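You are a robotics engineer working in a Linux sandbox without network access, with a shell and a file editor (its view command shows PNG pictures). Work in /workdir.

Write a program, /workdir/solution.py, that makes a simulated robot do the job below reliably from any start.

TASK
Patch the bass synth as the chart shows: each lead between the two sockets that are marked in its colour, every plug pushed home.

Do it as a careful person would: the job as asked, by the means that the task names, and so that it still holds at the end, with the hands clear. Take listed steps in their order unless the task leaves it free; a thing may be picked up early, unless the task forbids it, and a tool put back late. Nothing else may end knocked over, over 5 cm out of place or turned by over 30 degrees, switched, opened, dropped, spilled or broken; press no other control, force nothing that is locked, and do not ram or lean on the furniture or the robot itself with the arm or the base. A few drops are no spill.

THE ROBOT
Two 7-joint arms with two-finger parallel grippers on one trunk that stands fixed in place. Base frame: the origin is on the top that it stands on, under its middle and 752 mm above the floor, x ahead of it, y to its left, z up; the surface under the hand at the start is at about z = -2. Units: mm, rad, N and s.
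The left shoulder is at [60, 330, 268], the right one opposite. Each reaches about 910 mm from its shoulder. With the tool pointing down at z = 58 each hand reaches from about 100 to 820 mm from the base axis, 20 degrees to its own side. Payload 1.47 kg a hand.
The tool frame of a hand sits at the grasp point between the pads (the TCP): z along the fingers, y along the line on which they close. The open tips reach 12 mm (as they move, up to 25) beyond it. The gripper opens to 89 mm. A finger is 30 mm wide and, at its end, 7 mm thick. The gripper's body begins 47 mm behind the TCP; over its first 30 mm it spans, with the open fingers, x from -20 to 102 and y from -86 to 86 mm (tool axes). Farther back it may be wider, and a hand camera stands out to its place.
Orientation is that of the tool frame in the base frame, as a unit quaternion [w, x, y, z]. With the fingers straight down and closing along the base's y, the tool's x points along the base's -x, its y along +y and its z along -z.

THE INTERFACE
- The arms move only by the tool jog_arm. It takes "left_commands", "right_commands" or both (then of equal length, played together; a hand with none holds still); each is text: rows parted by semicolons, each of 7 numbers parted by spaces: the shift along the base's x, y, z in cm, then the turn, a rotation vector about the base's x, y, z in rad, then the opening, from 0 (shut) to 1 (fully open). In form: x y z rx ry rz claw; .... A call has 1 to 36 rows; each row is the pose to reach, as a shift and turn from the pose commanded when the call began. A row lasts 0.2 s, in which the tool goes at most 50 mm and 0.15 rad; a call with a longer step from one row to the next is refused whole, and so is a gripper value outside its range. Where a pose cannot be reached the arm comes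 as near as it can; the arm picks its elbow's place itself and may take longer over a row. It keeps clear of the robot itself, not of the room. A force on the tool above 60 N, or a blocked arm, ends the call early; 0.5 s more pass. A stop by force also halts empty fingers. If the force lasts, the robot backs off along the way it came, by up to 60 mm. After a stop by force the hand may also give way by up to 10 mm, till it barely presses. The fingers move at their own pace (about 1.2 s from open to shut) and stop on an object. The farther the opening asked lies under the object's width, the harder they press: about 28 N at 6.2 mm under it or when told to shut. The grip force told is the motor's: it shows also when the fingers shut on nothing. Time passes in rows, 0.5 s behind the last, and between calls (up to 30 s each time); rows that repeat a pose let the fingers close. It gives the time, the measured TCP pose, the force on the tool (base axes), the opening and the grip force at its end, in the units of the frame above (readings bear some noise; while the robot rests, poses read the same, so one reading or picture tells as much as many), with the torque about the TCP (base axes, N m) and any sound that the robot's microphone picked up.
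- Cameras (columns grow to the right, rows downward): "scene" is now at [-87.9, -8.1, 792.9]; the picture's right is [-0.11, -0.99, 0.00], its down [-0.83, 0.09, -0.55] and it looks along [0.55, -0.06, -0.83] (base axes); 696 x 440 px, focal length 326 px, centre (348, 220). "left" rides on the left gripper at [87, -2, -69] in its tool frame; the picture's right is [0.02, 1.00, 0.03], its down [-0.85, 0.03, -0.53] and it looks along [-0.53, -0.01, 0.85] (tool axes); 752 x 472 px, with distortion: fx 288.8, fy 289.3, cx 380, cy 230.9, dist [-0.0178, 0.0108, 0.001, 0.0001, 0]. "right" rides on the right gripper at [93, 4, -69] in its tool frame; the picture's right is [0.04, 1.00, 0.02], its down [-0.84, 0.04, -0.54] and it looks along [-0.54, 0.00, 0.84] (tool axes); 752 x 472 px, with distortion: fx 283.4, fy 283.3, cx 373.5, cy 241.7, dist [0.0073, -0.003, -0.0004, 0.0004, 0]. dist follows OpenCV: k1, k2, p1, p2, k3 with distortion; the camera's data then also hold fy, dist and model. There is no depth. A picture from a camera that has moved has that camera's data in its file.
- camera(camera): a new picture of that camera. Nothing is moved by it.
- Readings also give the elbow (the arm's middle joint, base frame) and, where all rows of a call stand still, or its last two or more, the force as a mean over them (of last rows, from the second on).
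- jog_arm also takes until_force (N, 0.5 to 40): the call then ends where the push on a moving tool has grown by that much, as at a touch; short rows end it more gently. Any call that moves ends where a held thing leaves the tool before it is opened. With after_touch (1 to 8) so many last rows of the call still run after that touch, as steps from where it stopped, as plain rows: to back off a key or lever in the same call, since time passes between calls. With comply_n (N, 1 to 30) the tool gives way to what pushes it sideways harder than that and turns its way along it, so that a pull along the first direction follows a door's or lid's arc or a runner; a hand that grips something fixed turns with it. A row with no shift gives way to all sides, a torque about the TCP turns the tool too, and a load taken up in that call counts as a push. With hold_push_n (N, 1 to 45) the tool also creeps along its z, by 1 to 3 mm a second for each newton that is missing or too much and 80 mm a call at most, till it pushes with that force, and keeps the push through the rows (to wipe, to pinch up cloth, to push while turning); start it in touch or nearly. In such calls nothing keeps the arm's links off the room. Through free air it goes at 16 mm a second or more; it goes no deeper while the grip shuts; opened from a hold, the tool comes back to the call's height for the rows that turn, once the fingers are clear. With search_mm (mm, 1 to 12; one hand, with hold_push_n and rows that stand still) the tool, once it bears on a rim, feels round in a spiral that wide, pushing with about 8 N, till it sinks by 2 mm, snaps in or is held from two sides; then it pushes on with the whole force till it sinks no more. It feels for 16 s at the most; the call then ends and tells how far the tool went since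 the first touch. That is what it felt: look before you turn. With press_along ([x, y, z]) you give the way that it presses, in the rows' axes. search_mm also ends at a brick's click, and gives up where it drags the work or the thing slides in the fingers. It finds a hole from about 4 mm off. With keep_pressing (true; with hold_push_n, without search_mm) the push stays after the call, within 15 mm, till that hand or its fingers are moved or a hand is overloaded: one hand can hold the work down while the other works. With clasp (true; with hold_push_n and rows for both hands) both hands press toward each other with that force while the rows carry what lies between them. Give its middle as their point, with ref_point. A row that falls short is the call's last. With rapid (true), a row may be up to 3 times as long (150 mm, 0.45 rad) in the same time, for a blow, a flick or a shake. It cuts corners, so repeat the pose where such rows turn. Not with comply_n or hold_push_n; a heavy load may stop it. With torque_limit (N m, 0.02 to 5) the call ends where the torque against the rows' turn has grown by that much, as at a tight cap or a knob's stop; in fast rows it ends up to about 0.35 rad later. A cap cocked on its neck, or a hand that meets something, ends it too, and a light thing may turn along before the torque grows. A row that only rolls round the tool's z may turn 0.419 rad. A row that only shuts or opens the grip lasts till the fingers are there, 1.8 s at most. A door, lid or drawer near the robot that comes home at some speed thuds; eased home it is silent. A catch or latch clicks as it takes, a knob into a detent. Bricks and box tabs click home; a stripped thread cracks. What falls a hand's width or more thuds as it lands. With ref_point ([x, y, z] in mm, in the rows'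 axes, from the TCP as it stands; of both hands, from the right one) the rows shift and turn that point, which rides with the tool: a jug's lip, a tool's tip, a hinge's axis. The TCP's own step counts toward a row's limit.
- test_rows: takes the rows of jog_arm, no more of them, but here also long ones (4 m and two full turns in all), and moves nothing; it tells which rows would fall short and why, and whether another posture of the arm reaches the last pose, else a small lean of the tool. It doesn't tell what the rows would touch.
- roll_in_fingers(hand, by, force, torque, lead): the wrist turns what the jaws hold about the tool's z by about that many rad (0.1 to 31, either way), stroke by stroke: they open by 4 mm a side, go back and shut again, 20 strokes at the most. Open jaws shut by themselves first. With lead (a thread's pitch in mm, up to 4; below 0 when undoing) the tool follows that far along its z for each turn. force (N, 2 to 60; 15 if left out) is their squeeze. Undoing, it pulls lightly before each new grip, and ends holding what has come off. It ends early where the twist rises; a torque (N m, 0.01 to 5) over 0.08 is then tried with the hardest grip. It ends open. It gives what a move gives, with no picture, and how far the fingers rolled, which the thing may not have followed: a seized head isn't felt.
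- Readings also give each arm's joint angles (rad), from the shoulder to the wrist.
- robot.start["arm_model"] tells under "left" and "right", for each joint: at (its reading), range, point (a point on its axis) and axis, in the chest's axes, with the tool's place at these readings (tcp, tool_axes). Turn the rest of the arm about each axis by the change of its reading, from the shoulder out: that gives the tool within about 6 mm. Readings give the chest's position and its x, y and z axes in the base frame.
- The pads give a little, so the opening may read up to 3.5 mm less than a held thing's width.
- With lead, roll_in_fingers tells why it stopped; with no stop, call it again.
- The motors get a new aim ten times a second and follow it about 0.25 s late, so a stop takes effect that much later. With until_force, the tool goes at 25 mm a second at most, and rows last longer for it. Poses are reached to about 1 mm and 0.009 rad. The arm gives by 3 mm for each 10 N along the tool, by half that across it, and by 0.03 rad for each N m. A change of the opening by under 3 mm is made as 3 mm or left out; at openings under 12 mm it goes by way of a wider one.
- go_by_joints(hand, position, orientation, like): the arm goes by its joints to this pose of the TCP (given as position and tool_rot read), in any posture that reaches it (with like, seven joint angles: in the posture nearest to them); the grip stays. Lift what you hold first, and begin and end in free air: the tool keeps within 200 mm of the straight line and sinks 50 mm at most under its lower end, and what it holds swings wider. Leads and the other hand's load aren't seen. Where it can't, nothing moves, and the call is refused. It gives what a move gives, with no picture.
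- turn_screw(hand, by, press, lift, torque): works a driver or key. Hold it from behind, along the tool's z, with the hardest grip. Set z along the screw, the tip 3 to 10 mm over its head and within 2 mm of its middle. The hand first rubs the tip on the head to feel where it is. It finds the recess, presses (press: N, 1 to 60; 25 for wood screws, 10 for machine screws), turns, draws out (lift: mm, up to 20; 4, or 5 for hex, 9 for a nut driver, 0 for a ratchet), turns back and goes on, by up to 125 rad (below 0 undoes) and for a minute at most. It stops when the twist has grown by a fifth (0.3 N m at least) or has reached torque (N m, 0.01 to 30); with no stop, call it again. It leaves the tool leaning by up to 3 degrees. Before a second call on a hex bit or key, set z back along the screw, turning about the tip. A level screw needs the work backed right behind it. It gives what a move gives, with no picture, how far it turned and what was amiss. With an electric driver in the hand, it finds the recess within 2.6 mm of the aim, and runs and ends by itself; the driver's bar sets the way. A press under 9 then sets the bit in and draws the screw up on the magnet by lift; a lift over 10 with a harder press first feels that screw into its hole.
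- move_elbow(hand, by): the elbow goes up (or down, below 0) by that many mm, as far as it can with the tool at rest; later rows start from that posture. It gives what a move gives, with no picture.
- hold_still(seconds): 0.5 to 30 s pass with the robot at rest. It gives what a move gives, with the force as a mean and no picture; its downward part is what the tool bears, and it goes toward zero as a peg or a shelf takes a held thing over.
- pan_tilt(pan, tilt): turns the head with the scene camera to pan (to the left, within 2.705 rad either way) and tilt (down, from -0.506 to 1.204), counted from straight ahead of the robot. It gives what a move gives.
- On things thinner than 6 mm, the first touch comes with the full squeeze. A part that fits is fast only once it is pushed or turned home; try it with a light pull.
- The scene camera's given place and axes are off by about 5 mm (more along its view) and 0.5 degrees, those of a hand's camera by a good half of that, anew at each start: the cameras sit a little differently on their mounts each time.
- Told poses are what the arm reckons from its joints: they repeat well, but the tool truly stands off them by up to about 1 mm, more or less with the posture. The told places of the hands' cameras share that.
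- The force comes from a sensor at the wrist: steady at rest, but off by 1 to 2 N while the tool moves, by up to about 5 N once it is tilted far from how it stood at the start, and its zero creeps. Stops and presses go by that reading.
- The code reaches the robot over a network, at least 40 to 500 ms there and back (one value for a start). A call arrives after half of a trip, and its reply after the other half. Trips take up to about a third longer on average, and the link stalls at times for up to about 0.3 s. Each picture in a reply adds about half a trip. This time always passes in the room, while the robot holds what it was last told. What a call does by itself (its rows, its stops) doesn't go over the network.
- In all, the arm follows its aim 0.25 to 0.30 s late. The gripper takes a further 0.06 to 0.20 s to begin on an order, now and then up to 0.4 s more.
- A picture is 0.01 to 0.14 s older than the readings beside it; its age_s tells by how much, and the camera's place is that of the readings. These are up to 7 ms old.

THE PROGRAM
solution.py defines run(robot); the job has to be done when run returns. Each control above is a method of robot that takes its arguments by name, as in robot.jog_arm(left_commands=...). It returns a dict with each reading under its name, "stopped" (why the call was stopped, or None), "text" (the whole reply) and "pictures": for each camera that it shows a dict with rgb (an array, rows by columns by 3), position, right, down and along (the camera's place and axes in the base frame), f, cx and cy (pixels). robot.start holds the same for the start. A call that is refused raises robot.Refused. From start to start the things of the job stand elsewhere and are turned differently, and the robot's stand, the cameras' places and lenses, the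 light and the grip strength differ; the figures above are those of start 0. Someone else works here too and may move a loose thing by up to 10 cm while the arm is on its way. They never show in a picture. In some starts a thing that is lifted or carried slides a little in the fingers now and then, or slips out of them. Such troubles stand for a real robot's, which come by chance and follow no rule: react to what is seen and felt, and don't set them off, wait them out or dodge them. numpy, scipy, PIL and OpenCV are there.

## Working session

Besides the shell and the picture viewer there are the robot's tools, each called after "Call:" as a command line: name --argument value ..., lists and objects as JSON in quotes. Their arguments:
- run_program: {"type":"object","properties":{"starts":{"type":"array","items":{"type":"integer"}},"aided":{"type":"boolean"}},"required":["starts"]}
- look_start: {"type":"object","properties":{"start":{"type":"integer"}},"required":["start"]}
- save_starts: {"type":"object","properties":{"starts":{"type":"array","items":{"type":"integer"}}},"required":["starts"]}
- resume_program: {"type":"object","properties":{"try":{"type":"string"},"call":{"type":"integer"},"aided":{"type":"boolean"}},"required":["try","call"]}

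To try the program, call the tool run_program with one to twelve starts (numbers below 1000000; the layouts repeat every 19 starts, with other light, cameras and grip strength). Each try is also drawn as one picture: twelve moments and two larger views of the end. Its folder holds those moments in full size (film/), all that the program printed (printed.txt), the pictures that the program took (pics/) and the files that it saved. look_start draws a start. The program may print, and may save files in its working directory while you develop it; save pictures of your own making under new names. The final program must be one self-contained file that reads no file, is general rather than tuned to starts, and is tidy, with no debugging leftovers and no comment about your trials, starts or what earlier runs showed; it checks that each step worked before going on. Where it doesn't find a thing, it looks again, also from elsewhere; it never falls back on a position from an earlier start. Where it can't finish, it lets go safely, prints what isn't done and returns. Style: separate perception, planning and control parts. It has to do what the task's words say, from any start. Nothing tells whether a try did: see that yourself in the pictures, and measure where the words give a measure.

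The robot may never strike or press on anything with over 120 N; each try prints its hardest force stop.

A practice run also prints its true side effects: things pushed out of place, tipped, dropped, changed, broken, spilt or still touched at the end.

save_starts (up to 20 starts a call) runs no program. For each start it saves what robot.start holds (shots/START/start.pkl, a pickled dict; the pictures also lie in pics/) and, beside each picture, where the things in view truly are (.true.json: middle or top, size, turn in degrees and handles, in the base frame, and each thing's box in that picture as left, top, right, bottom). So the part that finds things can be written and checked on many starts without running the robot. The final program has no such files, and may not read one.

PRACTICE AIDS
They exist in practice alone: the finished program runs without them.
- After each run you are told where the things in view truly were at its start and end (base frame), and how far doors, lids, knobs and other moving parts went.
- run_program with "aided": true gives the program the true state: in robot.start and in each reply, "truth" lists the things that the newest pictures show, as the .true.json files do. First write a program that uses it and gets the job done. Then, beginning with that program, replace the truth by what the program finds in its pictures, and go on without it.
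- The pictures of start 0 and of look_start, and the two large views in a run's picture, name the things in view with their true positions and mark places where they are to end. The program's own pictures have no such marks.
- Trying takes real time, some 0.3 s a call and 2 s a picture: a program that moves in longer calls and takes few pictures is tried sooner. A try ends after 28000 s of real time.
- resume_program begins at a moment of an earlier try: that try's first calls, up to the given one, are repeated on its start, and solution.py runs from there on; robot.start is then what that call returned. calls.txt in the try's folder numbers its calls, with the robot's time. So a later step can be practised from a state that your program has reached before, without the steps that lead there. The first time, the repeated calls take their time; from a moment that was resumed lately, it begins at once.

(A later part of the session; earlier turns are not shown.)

View /workdir/v/t.jpg

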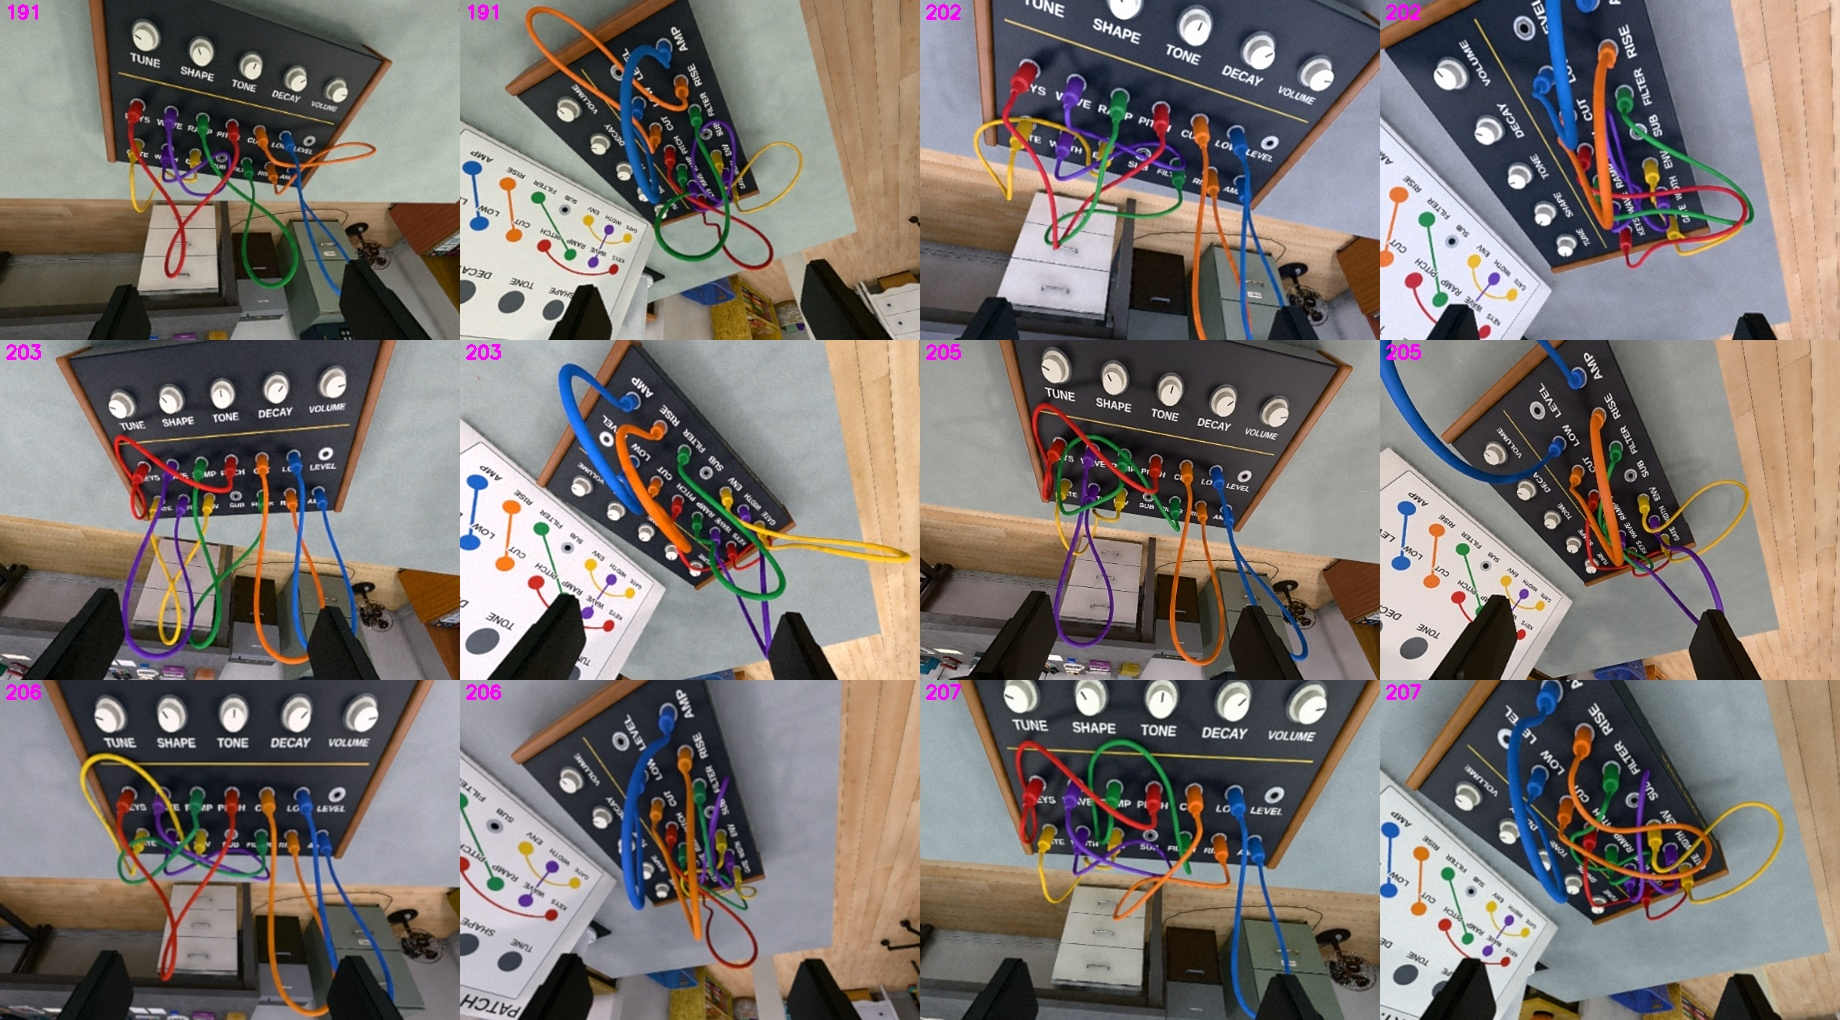

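```bash
cd /workdir && ls && wc -l src/* && cat build.sh mk.sh && cat src/00_head.py src/10_view.py
```

```text
__pycache__
build.sh
chk.py
e.py
ed.py
exp
lg.py
lib.py
mk.sh
mkworlds.py
mont.py
off.py
pics
runs
seg.sh
shots
sim.py
simall.sh
solution.py
src
src_old1
src_old2
src_old3
src_old4
start0
t1.py
t10.py
t11.py
t12.py
t13.py
t14.py
t15.py
t16.py
t17.py
t18.py
t19.py
t2.py
t20.py
t21.py
t22.py
t3.py
t4.py
t5.py
t6.py
t7.py
t8.py
t9.py
tl.py
tq.py
tz.py
v
  186 src/00_head.py
  140 src/10_view.py
  195 src/11_panel.py
   84 src/12_chart.py
  164 src/13_plugs.py
  244 src/20_kin.py
  201 src/21_plan.py
  185 src/30_arm.py
   78 src/40_survey.py
  293 src/50_hand.py
  189 src/60_job.py
 1959 total
cat src/[0-9]*.py > lib.py
sh build.sh; cat lib.py $1 exp/dbg.py > solution.py; python3 -m py_compile solution.py
"""Patch the bass synth as its chart shows.

The hands first survey the panel and read the chart.  For each lead, one hand
then picks up a plug and lifts it until the other plug hangs free.  The second
hand takes that one out of the air, feels it into its socket and pushes it home;
the first hand does the same with its own.  A last look checks all the plugs.

Units are mm, N and degrees, except for joint angles (rad).
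"""
import itertools
from contextlib import suppress
from dataclasses import dataclass, field, replace

import cv2
import numpy as np
from scipy import ndimage
from scipy.linalg import block_diag
from scipy.optimize import least_squares, linear_sum_assignment
from scipy.spatial import cKDTree
from scipy.spatial.transform import Rotation

SIDES = {"left": 1, "right": -1}
HUES = {"red": 2, "orange": 24, "yellow": 46, "green": 141, "blue": 215, "purple": 270}

# Proportions of the synth and its leads at scale 1; the scale is measured.
# Panel coordinates start amid the sockets: v toward the front, u along the rows.
SOCKETS = list(itertools.product(range(2), range(7)))
SOCKET_VU = np.array([[58.0 * (row - 0.5), 40.0 * (col - 3)] for row, col in SOCKETS])
KNOB_VU = np.array([[-107.0, 55.0 * k] for k in range(-2, 3)])
RING_RADIUS, KNOB_RADIUS, KNOB_HEIGHT = 9.0, 13.0, 22.0
CASE_BACK, CASE_FRONT, CASE_HALF, CASE_HEIGHT = -152.0, 70.0, 162.0, 62.0
CHEEK_WIDTH, CHEEK_RISE = 12.0, 4.0
PIN, BARREL, SLEEVE, BARREL_RADIUS = 30.0, 28.0, 12.0, 7.0
CORD, DETENT = 375.0, 12.0

FULL_OPENING = 89.0
FINGER_HALF = 15.0


class Setback(Exception):
    """A step did not work; the job goes on from what is seen next."""


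# ------------------------------------------------------------------ geometry

X, Y, Z = np.eye(3)


def norm(v):
    return np.linalg.norm(v, axis=-1)


def unit(v):
    v = np.asarray(v, float)
    return v / np.maximum(norm(v), 1e-9)[..., None]


def turn(axis, degrees):
    return Rotation.from_rotvec(unit(axis) * np.radians(degrees)).as_matrix()


def rotvec(matrix):
    return Rotation.from_matrix(matrix).as_rotvec()


def heading(degrees):
    angle = np.radians(degrees)
    return np.stack([np.cos(angle), np.sin(angle), 0 * angle], -1)


def azimuth(v):
    return np.degrees(np.arctan2(v[..., 1], v[..., 0]))


def wrap(degrees):
    return (degrees + 180) % 360 - 180


def ramp(value, low, high):
    return np.clip((value - low) / (high - low), 0, 1)


def attitude(facing, tilt):
    """Tool axes with the camera's side toward `facing` and the fingers swung that way by `tilt`."""
    return turn(Z, facing - 180) @ turn(Y, tilt) @ np.diag([-1.0, 1.0, -1.0])


@dataclass
class Pose:
    p: np.ndarray
    R: np.ndarray

    def shifted(self, by):
        return Pose(self.p + by, self.R)

    def to_base(self, points):
        return points @ self.R.T + self.p

    def to_local(self, points):
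        return (points - self.p) @ self.R

    def toward(self, other, share):
        step = Rotation.from_rotvec(rotvec(other.R @ self.R.T) * share).as_matrix()
        return Pose(self.p + (other.p - self.p) * share, step @ self.R)


@dataclass
class Plug:
    """The middle of a plug's barrel and the direction of its pin."""
    centre: np.ndarray
    axis: np.ndarray
    quality: float = 0.0

    def to_base(self, pose):
        return Plug(pose.to_base(self.centre), pose.R @ self.axis, self.quality)

    def to_local(self, pose):
        return Plug(pose.to_local(self.centre), self.axis @ pose.R, self.quality)


@dataclass
class Synth:
    origin: np.ndarray
    yaw: float
    scale: float

    @property
    def frame(self):
        return Pose(self.origin, turn(Z, self.yaw))

    def point(self, vu, height=0.0):
        vu = np.asarray(vu, float)
        local = np.concatenate([vu, np.full(vu.shape[:-1] + (1,), height)], -1)
        return self.frame.to_base(local * self.scale)

    def socket(self, name):
        return self.point(SOCKET_VU[SOCKETS.index(name)])

    def upright(self, name, gap):
        """A plug over the named socket, with that gap under its barrel."""
        return Plug(self.socket(name) + (gap + self.scale * BARREL / 2) * Z, -Z)

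    def outside(self, points):
        """Level distance from the case's outline, negative within it."""
        local = self.frame.to_local(points)
        dv = abs(local[..., 0] - self.scale * (CASE_FRONT + CASE_BACK) / 2)
        dv = dv - self.scale * (CASE_FRONT - CASE_BACK) / 2
        return corner_distance(dv, abs(local[..., 1]) - self.scale * CASE_HALF)

    def hides(self, points, eye):
        """Whether the case stands between the points and the eye."""
        top = self.origin[2] + CHEEK_RISE * self.scale
        share = np.clip((top - points[..., 2:]) / (eye[2] - points[..., 2:]), 0, 1)
        crossed = [self.outside(points + part * share * (eye - points)) < 0 for part in (0.5, 1)]
        return (points[..., 2] < self.origin[2]) & (crossed[0] | crossed[1])


def corner_distance(a, b):
    """Signed distance from the region where two distances, square to each other, are negative."""
    return np.hypot(np.maximum(a, 0), np.maximum(b, 0)) + np.minimum(np.maximum(a, b), 0)


def fingertip(opening):
    """How far the fingers reach beyond the TCP."""
    return 24.5 - 12.5 * (max(opening - 20, 0) / 69) ** 2


def hand_parts(opening):
    """The hand as convex blocks, each between two rectangles (x0, x1, y0, y1, z) of the tool frame."""
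    half, tip = opening / 2, fingertip(opening)
    blocks = []
    for s in (1, -1):
        blocks += [
            [(-15, 15, s * half, s * (half + 7), tip), (-15, 15, s * half, s * (half + 7), tip - 40)],
            [(-9, 9, s * half, s * (half + 13), tip - 8), (-15, 15, s * half, s * (half + 14), tip - 40)],
            [(-15, 15, s * (half + 3), s * (half + 19), tip - 40), (-15, 15, s * 12, s * (half + 19), -47)],
            [(-7, 7, s * (half + 8), s * (half + 19), tip - 44), (-7, 7, s * 30, s * (66 + half / 2.2), -45)],
            [(-7, 7, s * 30, s * (66 + half / 2.2), -45), (-7, 7, s * 30, s * (52 + half / 1.3), -72)]]
    blocks += [
        [(-29, 29, -54, 54, -47), (-40, 40, -52, 52, -160)],
        [(-39, 39, -39, 55, -160), (-39, 39, -39, 55, -200)],
        [(-60, -30, -16, 16, -83), (-60, -30, -16, 16, -123)],
        [(92, 104, -17, 17, -64), (74, 117, -17, 17, -84)],
        [(74, 117, -17, 17, -84), (30, 45, -6, 6, -130)]]
    return [np.array([[[[x, y, z] for x in (x0, x1)] for y in (y0, y1)] for x0, x1, y0, y1, z in block], float)
            for block in blocks]


# ---------------------------------------------------------------- perception

class View:
    """One picture, freed of distortion, with the pose of its camera."""

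    def __init__(self, picture, side=None, tool=None, opening=FULL_OPENING):
        self.focal = np.array([picture["f"], picture.get("fy", picture["f"])], float)
        self.middle = np.array([picture["cx"], picture["cy"]], float)
        self.rgb = np.ascontiguousarray(picture["rgb"], np.uint8)
        if "dist" in picture:
            lens = np.array([[self.focal[0], 0, self.middle[0]], [0, self.focal[1], self.middle[1]], [0, 0, 1]])
            maps = cv2.initUndistortRectifyMap(lens, np.array(picture["dist"], float), None, lens,
                                               self.rgb.shape[1::-1], cv2.CV_32FC1)
            self.rgb = cv2.remap(self.rgb, *maps, cv2.INTER_CUBIC, borderMode=cv2.BORDER_REPLICATE)
        axes = np.array([picture["right"], picture["down"], picture["along"]], float).T
        self.told = Pose(np.array(picture["position"], float), Rotation.from_matrix(axes).as_matrix())
        self.side, self.tool = side, tool
        self.calibrate(Calibration())
        self.open = self._past_hand(opening)

    def calibrate(self, calibration):
        self.camera = calibration.correct(self.told)
        self.image = self.rgb.astype(np.float32) * calibration.gains.astype(np.float32)
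        self.hue, self.saturation, self.value = cv2.split(cv2.cvtColor(self.image, cv2.COLOR_RGB2HSV))
        self.white = self.image.min(2)
        self.chroma = self.value - self.white
        self.hues, self._covers = calibration.hues, {}

    def _past_hand(self, opening):
        """1 where the camera's own hand is not in the way."""
        mask = np.ones(self.rgb.shape[:2], np.float32)
        if self.tool is not None:
            for block in hand_parts(opening)[:11]:
                corners = self.tool.to_base(block.reshape(-1, 3))
                corners = corners[self.depth(corners) > 5]
                if len(corners) > 2:
                    cv2.fillConvexPoly(mask, cv2.convexHull(self.pixel(corners).round().astype(np.int32)), 0)
        return cv2.erode(mask, np.ones((11, 11), np.uint8), borderValue=0)

    def overlook(self, points):
        """Leave out the part of the picture that a convex thing with these points fills."""
        pixels = self.pixel(points[self.depth(points) > 20])
        if len(pixels) > 2:
            cv2.fillConvexPoly(self.open, cv2.convexHull(pixels.round().astype(np.int32)), 0)

    def depth(self, points):
        return (points - self.camera.p) @ self.camera.R[:, 2]

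    def pixel(self, points, camera=None):
        local = (camera or self.camera).to_local(points)
        return local[..., :2] / np.maximum(local[..., 2:], 1e-3) * self.focal + self.middle

    def ray(self, pixels):
        flat = (np.asarray(pixels, float) - self.middle) / self.focal
        return unit(np.concatenate([flat, np.ones(flat.shape[:-1] + (1,))], -1) @ self.camera.R.T)

    def at_height(self, pixels, z):
        ray = self.ray(pixels)
        return self.camera.p + ray * ((z - self.camera.p[2]) / np.minimum(ray[..., 2], -1e-3))[..., None]

    def sample(self, layer, points):
        """Values of a picture-sized layer where the points show, 0 beyond the picture."""
        return read_pixels(layer, self.pixel(points))

    def hue_match(self, colour):
        """1 where the hue is nearer to this lead's than to its neighbours' on the colour wheel."""
        gaps = [wrap(hue - self.hues[colour]) for name, hue in self.hues.items() if name != colour]
        above = min(min(g for g in gaps if g > 0) / 2, 26)
        below = min(min(-g for g in gaps if g < 0) / 2, 26)
        off = wrap(self.hue - self.hues[colour])
        return ramp(np.minimum(above - off, off + below), -2, 2)

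    def cover(self, colour):
        """How much of each pixel something of a lead's colour fills."""
        if colour not in self._covers:
            tint = (self.chroma * self.hue_match(colour) * ramp(self.saturation, 0.15, 0.35)).astype(np.float32)
            window = np.ones((5, 5), np.uint8)
            vivid = ramp(cv2.dilate(self.saturation * (tint > 25), window), 0.42, 0.55)
            self._covers[colour] = vivid * ramp(tint / np.maximum(cv2.dilate(tint, window), 40), 0.15, 0.75)
        return self._covers[colour]

    def leads(self):
        """How much of each pixel any lead fills."""
        if "any" not in self._covers:
            self._covers["any"] = np.max([self.cover(colour) for colour in HUES], 0)
        return self._covers["any"]


@dataclass
class Calibration:
    """A camera's true seat against the told one (in its own axes), and how it shows colours."""
    seat: np.ndarray = field(default_factory=lambda: np.zeros(6))
    gains: np.ndarray = field(default_factory=lambda: np.ones(3))
    hues: dict = field(default_factory=HUES.copy)

    def correct(self, told):
        twist = Rotation.from_rotvec(np.radians(self.seat[3:])).as_matrix()
        return Pose(told.to_base(self.seat[:3]), told.R @ twist)


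def read_pixels(layer, pixels):
    return ndimage.map_coordinates(layer, [pixels[..., 1], pixels[..., 0]], order=1, output=np.float32)


def level_grid(centre, half, step):
    """A square of level points around the centre, indexed by x and then y."""
    ticks = np.arange(-half, half + step / 2, step)
    return centre + ticks[:, None, None] * X + ticks[None, :, None] * Y


def peaks(layer, least, spacing):
    """Indices of the local maxima, the strongest first."""
    found = np.argwhere((layer >= ndimage.maximum_filter(layer, 5)) & (layer > least))
    kept = np.zeros((0, 2), int)
    for index in found[np.argsort(-layer[tuple(found.T)])][:2000]:
        if not len(kept) or norm(kept - index).min() > spacing:
            kept = np.vstack([kept, index])
    return kept


def triangulate(views, pixels):
    """The point nearest to the rays through one pixel of each view."""
    across = [np.eye(3) - np.outer(ray, ray) for ray in (v.ray(px) for v, px in zip(views, pixels))]
    return np.linalg.solve(sum(across), sum(m @ v.camera.p for m, v in zip(across, views)))


def climb(score, start, steps, rounds=7):
    """The parameters near `start` with the highest score, and that score; `score` takes many at once."""
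    moves = np.array(list(itertools.product(*[(0, -1, 1) if step else (0,) for step in steps]))) * steps
    best, top = np.array(start, float), None
    for _ in range(3 * rounds):
        scores = score(best + moves)
        best, top = best + moves[scores.argmax()], scores.max()
        if scores.argmax() == 0:
            moves, rounds = moves * 0.6, rounds - 1
            if not rounds:
                break
    return best, top
```

```bash
cd /workdir && cat src/20_kin.py
```

```text
# ------------------------------------------------------------------ planning

class Kinematics:
    """One arm's joints; all methods take many postures at once."""

    LINK_RADII = np.repeat([65.0, 65.0, 60.0, 55.0, 52.0, 45.0, 72.0, 38.0], 4)

    def __init__(self, model, chest):
        self.rest = np.array(model["at"])
        self.low, self.high = np.array(model["range"]).T
        self.points = chest.to_base(np.array(model["point"]))
        self.axes = unit(model["axis"]) @ chest.R.T
        tool_axes = Rotation.from_matrix(np.array(model["tool_axes"]).T).as_matrix()
        self.tool = Pose(chest.to_base(np.array(model["tcp"])), chest.R @ tool_axes)

    def forward(self, q):
        """TCP positions, tool axes, and the points and axes of the joints."""
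        R, t = np.tile(np.eye(3), (len(q), 1, 1)), np.zeros((len(q), 3))
        points, axes = [], []
        for angle, point, axis in zip((q - self.rest).T, self.points, self.axes):
            points.append(R @ point + t)
            axes.append(R @ axis)
            R = R @ Rotation.from_rotvec(angle[:, None] * axis).as_matrix()
            t = points[-1] - R @ point
        return R @ self.tool.p + t, R @ self.tool.R, np.stack(points, 1), np.stack(axes, 1)

    def solve(self, poses, q, rounds=40):
        """Postures near q, and with its roll of the upper arm, that reach the poses; and whether each does."""
        goal_p, goal_R = np.array([pose.p for pose in poses]), np.array([pose.R for pose in poses])
        seed = q
        for left in range(rounds, 0, -1):
            p, R, points, axes = self.forward(q)
            error = np.c_[(goal_p - p) / 300, rotvec(goal_R @ R.transpose(0, 2, 1))]
            effect = np.concatenate([np.cross(axes, p[:, None] - points) / 300, axes], 2)
            crowded = np.maximum(q - self.high + 0.45, 0) + np.minimum(q - self.low - 0.45, 0)
            wish = (-0.6 * crowded + 0.3 * (seed - q) * (np.arange(7) == 2)) * (left > 6)
            rest = error - np.einsum("nij,ni->nj", effect, wish)
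            gram = effect.transpose(0, 2, 1) @ effect + 2e-3 * np.eye(6)
            step = wish + (effect @ np.linalg.solve(gram, rest[..., None]))[..., 0]
            step /= np.maximum(abs(step).max(1, keepdims=True) / 0.4, 1)
            q = np.clip(q + step, self.low + 0.12, self.high - 0.12)
        return q, (norm(error) < 0.004) & (q[:, 3] > 0.6)

    def seeds(self, pose, rolls):
        """Rough postures for the pose; rolling the upper arm turns the shoulder's housing elsewhere."""
        swing = np.radians(azimuth(pose.p - 200 * pose.R[:, 2] - self.points[0])) * self.axes[0, 2]
        return [[swing - roll, 0.2 * np.cos(roll), roll, 1.9, twist, 1.1, spin]
                for roll in rolls for twist in (-0.7, 0.7) for spin in (-2.2, 0, 2.2) if roll == 0 or swing < 0.3]

    def links(self, q):
        """Centres of the balls of LINK_RADII that cover the arm; the last four are the shoulder's housing."""
        _, R, points, axes = self.forward(q)
        shoulder, upper, elbow, wrist, flange = (points[:, k] for k in (0, 2, 3, 5, 6))
        along = np.einsum("ni,ni->n", elbow - wrist, axes[:, 4])[:, None] * axes[:, 4]
        chain = [(2 * shoulder + upper) / 3, upper, elbow, wrist + 0.7 * along, wrist, flange - 97 * R[..., 2], flange]
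        housing = shoulder - 72 * np.sign(shoulder[:, 1:2]) * axes[:, 1]
        rise = unit(upper - shoulder)
        pairs = list(zip(chain, chain[1:])) + [(wrist, wrist), (housing - 40 * rise, housing + 120 * rise)]
        return np.stack([a + (b - a) * share for a, b in pairs for share in (0.25, 0.5, 0.75, 1)], 1)

    def strain(self, q):
        """How awkward postures are: near a joint's end, stretched, or with the elbow swung aside."""
        room = np.minimum(q - self.low, self.high - q).min(-1)
        aside = 0.25 * abs(q[..., 2]) + 2 * abs(np.sin(q[..., 1]) * np.sin(q[..., 2]))
        return 4 * np.maximum(0.4 - room, 0) + 2 * np.maximum(1 - q[..., 3], 0) + aside


def joint_distance(a, b):
    return norm((a - b) * [1, 1, 1, 1, 0.7, 0.7, 0.7])


def hand_points(opening, coarse=False):
    """Points all over the hand's surface, densest on the fingers."""
    points = []
    for block in hand_parts(opening):
        spacing = 35 if coarse else 5 if block[..., 2].max() > 0 else 12
        ticks = [np.linspace(0, 1, 2 + int(norm(np.diff(block, axis=k)).max() / spacing)) for k in range(3)]
        shares = np.array([s for s in itertools.product(*ticks) if 0 in s or 1 in s])
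        weights = np.stack([1 - shares, shares], -1)
        points.append(np.einsum("ni,nj,nk,ijkd->nd", *weights.transpose(1, 0, 2), block))
    return np.concatenate(points)


HAND_OUTLINE, HAND_SURFACE = hand_points(50, coarse=True), hand_points(24)


@dataclass
class World:
    """What is known of the work place.

    `filled` are the sockets with a plug in them, `home` or not; `hanging` is where a lead hangs from a hand;
    `loose` has points of each lead that still lies on the table.
    """
    table: float
    synth: Synth = None
    chart: Chart = None
    filled: set = field(default_factory=set)
    home: set = field(default_factory=set)
    hanging: np.ndarray = None
    loose: dict = field(default_factory=dict)

    @property
    def scale(self):
        return self.synth.scale

    def floor(self, points):
        """Height of the table or the panel, whichever lies under the points."""
        return np.where(self.synth.outside(points) < 0, self.synth.origin[2], self.table)

    def distance(self, points):
        """Distance from the synth, its knobs, the plugs standing in it and the chart."""
        synth, scale = self.synth, self.scale
        local = synth.frame.to_local(points)
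        outside = synth.outside(points)
        cheeks = np.maximum(outside, scale * (CASE_HALF - CHEEK_WIDTH) - abs(local[..., 1]))
        least = np.minimum(corner_distance(outside, local[..., 2] + 5),
                           corner_distance(cheeks, local[..., 2] - scale * CHEEK_RISE))
        plugs = SOCKET_VU[[SOCKETS.index(name) for name in self.filled]]
        for places, radius, height in ((KNOB_VU, KNOB_RADIUS + 3, KNOB_HEIGHT + 3),
                                       (plugs, BARREL_RADIUS, BARREL + SLEEVE)):
            if len(places):
                level = cKDTree(places * scale).query(local[..., :2])[0] - radius * scale
                least = np.minimum(least, corner_distance(level, local[..., 2] - height * scale))
        if self.chart is not None:
            least = np.minimum(least, self.chart.distance(points) - 12)
        return least

    def room(self, pose, socket=None):
        """The clearance of a hand that works down among the things, on the plug in that socket if one is named."""
        points = pose.to_base(HAND_SURFACE)
        others = replace(self, filled=self.filled - {socket})
        return min(others.distance(points).min(), points[:, 2].min() - self.table + 5)

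    def headroom(self, points):
        """Distance from all that a hand in passing keeps clear of, arching cords included."""
        least = np.minimum(self.distance(points), points[..., 2] - self.table - 30)
        for socket in self.filled:
            least = np.minimum(least, norm(points - self.synth.upright(socket, 0).centre) - self.scale * CORD / 2)
        return least

    def clear_of_cords(self, pose, direction=Z):
        """The first pose along the direction from which the hand can pass freely."""
        lifts = np.outer(np.arange(0, 300, 10), direction)
        clear = self.headroom(pose.to_base(HAND_OUTLINE) + lifts[:, None]).min(1) > 10
        return pose.shifted(lifts[clear.argmax() if clear.any() else -1])


@dataclass
class Course:
    """Poses that an arm can pass through in a row, with its postures at the two ends."""
    poses: list
    first: np.ndarray
    last: np.ndarray
    cost: float
    detail: object


class Planner:
    """Finds postures and ways for one arm."""

    def __init__(self, side, kinematics, world):
        self.sign, self.kinematics, self.world = SIDES[side], kinematics, world
        self.other_arm = None

    def arm_clearance(self, q):
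        """The clearance of the arm, and that of its shoulder's housing, which may come close to the chart."""
        links = self.kinematics.links(q)
        distance = np.minimum(self.world.distance(links), links[..., 2] - self.world.table)
        distance = np.minimum(distance, self.other_arm.distance(links) - 20)
        distance -= Kinematics.LINK_RADII
        return distance[:, :-4].min(1), distance[:, -4:].min(1)

    def courses(self, options):
        """All ways for the arm to follow the options, each (poses, cost, detail) with as many poses."""
        chart = self.world.chart
        rolls = (0, -0.6, -2.6) if chart and chart.distance(self.kinematics.points[0]) < 135 else (0,)
        trials = [(option, seed) for option in options for seed in self.kinematics.seeds(option[0][-1], rolls)]
        if not trials:
            return []
        q, postures, works = np.array([seed for _, seed in trials]), [], True
        for k in reversed(range(len(options[0][0]))):
            q, reached = self.kinematics.solve([option[0][k] for option, _ in trials], q, 14 if postures else 40)
            works = works & reached & (abs(q - postures[-1]).max(1) < 1.2 if postures else True)
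            postures.append(q)
        clearance, housing = np.min([self.arm_clearance(q) for q in postures], 0)
        effort = self.kinematics.strain(np.array(postures)).max(0)
        effort += 1.5 * ramp(clearance, 45, 5) + 3 * ramp(housing, 6, -4)
        found, known = [], set()
        for k in np.flatnonzero(works & (clearance > 5)):
            poses, cost, detail = trials[k][0]
            key = (id(poses), *np.round(postures[0][k] / 0.4))
            if key not in known:
                known.add(key)
                found.append(Course(poses, postures[-1][k], postures[0][k], cost + effort[k], detail))
        return found

    def passable(self, start, end, tether, strict):
        """Whether the joints can go straight from one posture to the other."""
        q = np.linspace(start, end, 16)
        p, R, _, _ = self.kinematics.forward(q)
        if tether is not None and norm(p - tether[0]).max() > max(tether[1], *norm(p[[0, -1]] - tether[0])):
            return False
        if norm(p - np.linspace(p[0], p[-1], 16)).max() > 170 or p[:, 2].min() < p[[0, -1], 2].min() - 40:
            return False
        clearance, housing = self.arm_clearance(q)
        if strict and housing.min() < min(0, housing[0], housing[-1]):
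            return False
        hand = HAND_OUTLINE @ R.transpose(0, 2, 1) + p[:, None]
        free = self.world.headroom(hand) if strict or tether is None else self.world.distance(hand) - 30
        clearance = np.minimum(clearance, np.minimum(free, self.other_arm.distance(hand)).min(1))
        if self.world.hanging is not None:
            clearance = np.minimum(clearance, norm((hand - self.world.hanging)[..., :2]).min(1) - 50)
        wanted = np.minimum(20, np.minimum(clearance[0] - 3 + np.arange(16), clearance[-1] + 12 - np.arange(16)))
        return (clearance >= wanted).all()

    def route(self, start, end, tether, strict):
        """Postures to pass between two others, or None; a tether (point, length) limits the way."""
        if self.passable(start, end, tether, strict):
            return []
        between = np.linspace(start, end, 5)
        p, R, _, _ = self.kinematics.forward(between)
        routes = []
        for lift, line in itertools.product((0, 40, 90, 160), (np.linspace(p[0], p[-1], 5), p)):
            q, reached = self.kinematics.solve([Pose(a + lift * Z, b) for a, b in zip(line, R)], between, 20)
            if tether is not None:
                reached &= norm(line + lift * Z - tether[0]) < tether[1]
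            routes += [list(q[stops]) for stops in ([2], [1, 3], [1, 2, 3], [0, 2, 4]) if reached[stops].all()]
        for stops in sorted(routes, key=len):
            if all(self.passable(a, b, tether, strict) for a, b in zip([start] + stops, stops + [end])):
                return stops
        return None

    def viewpoints(self, target, distances, facings, tilts):
        """Poses that put the target amid the free part of the picture; earlier choices are preferred."""
        options = []
        for choice in itertools.product(enumerate(distances), enumerate(facings), enumerate(tilts)):
            ranks, (distance, facing, tilt) = zip(*choice)
            R = attitude(facing, tilt)
            pose = Pose(target - R @ [90 - 0.29 * distance, 0, 0.956 * distance - 69], R)
            if self.world.headroom(pose.to_base(HAND_OUTLINE)).min() > 15:
                options.append(([pose], 0.5 * sum(ranks), None))
        return self.courses(options)
```

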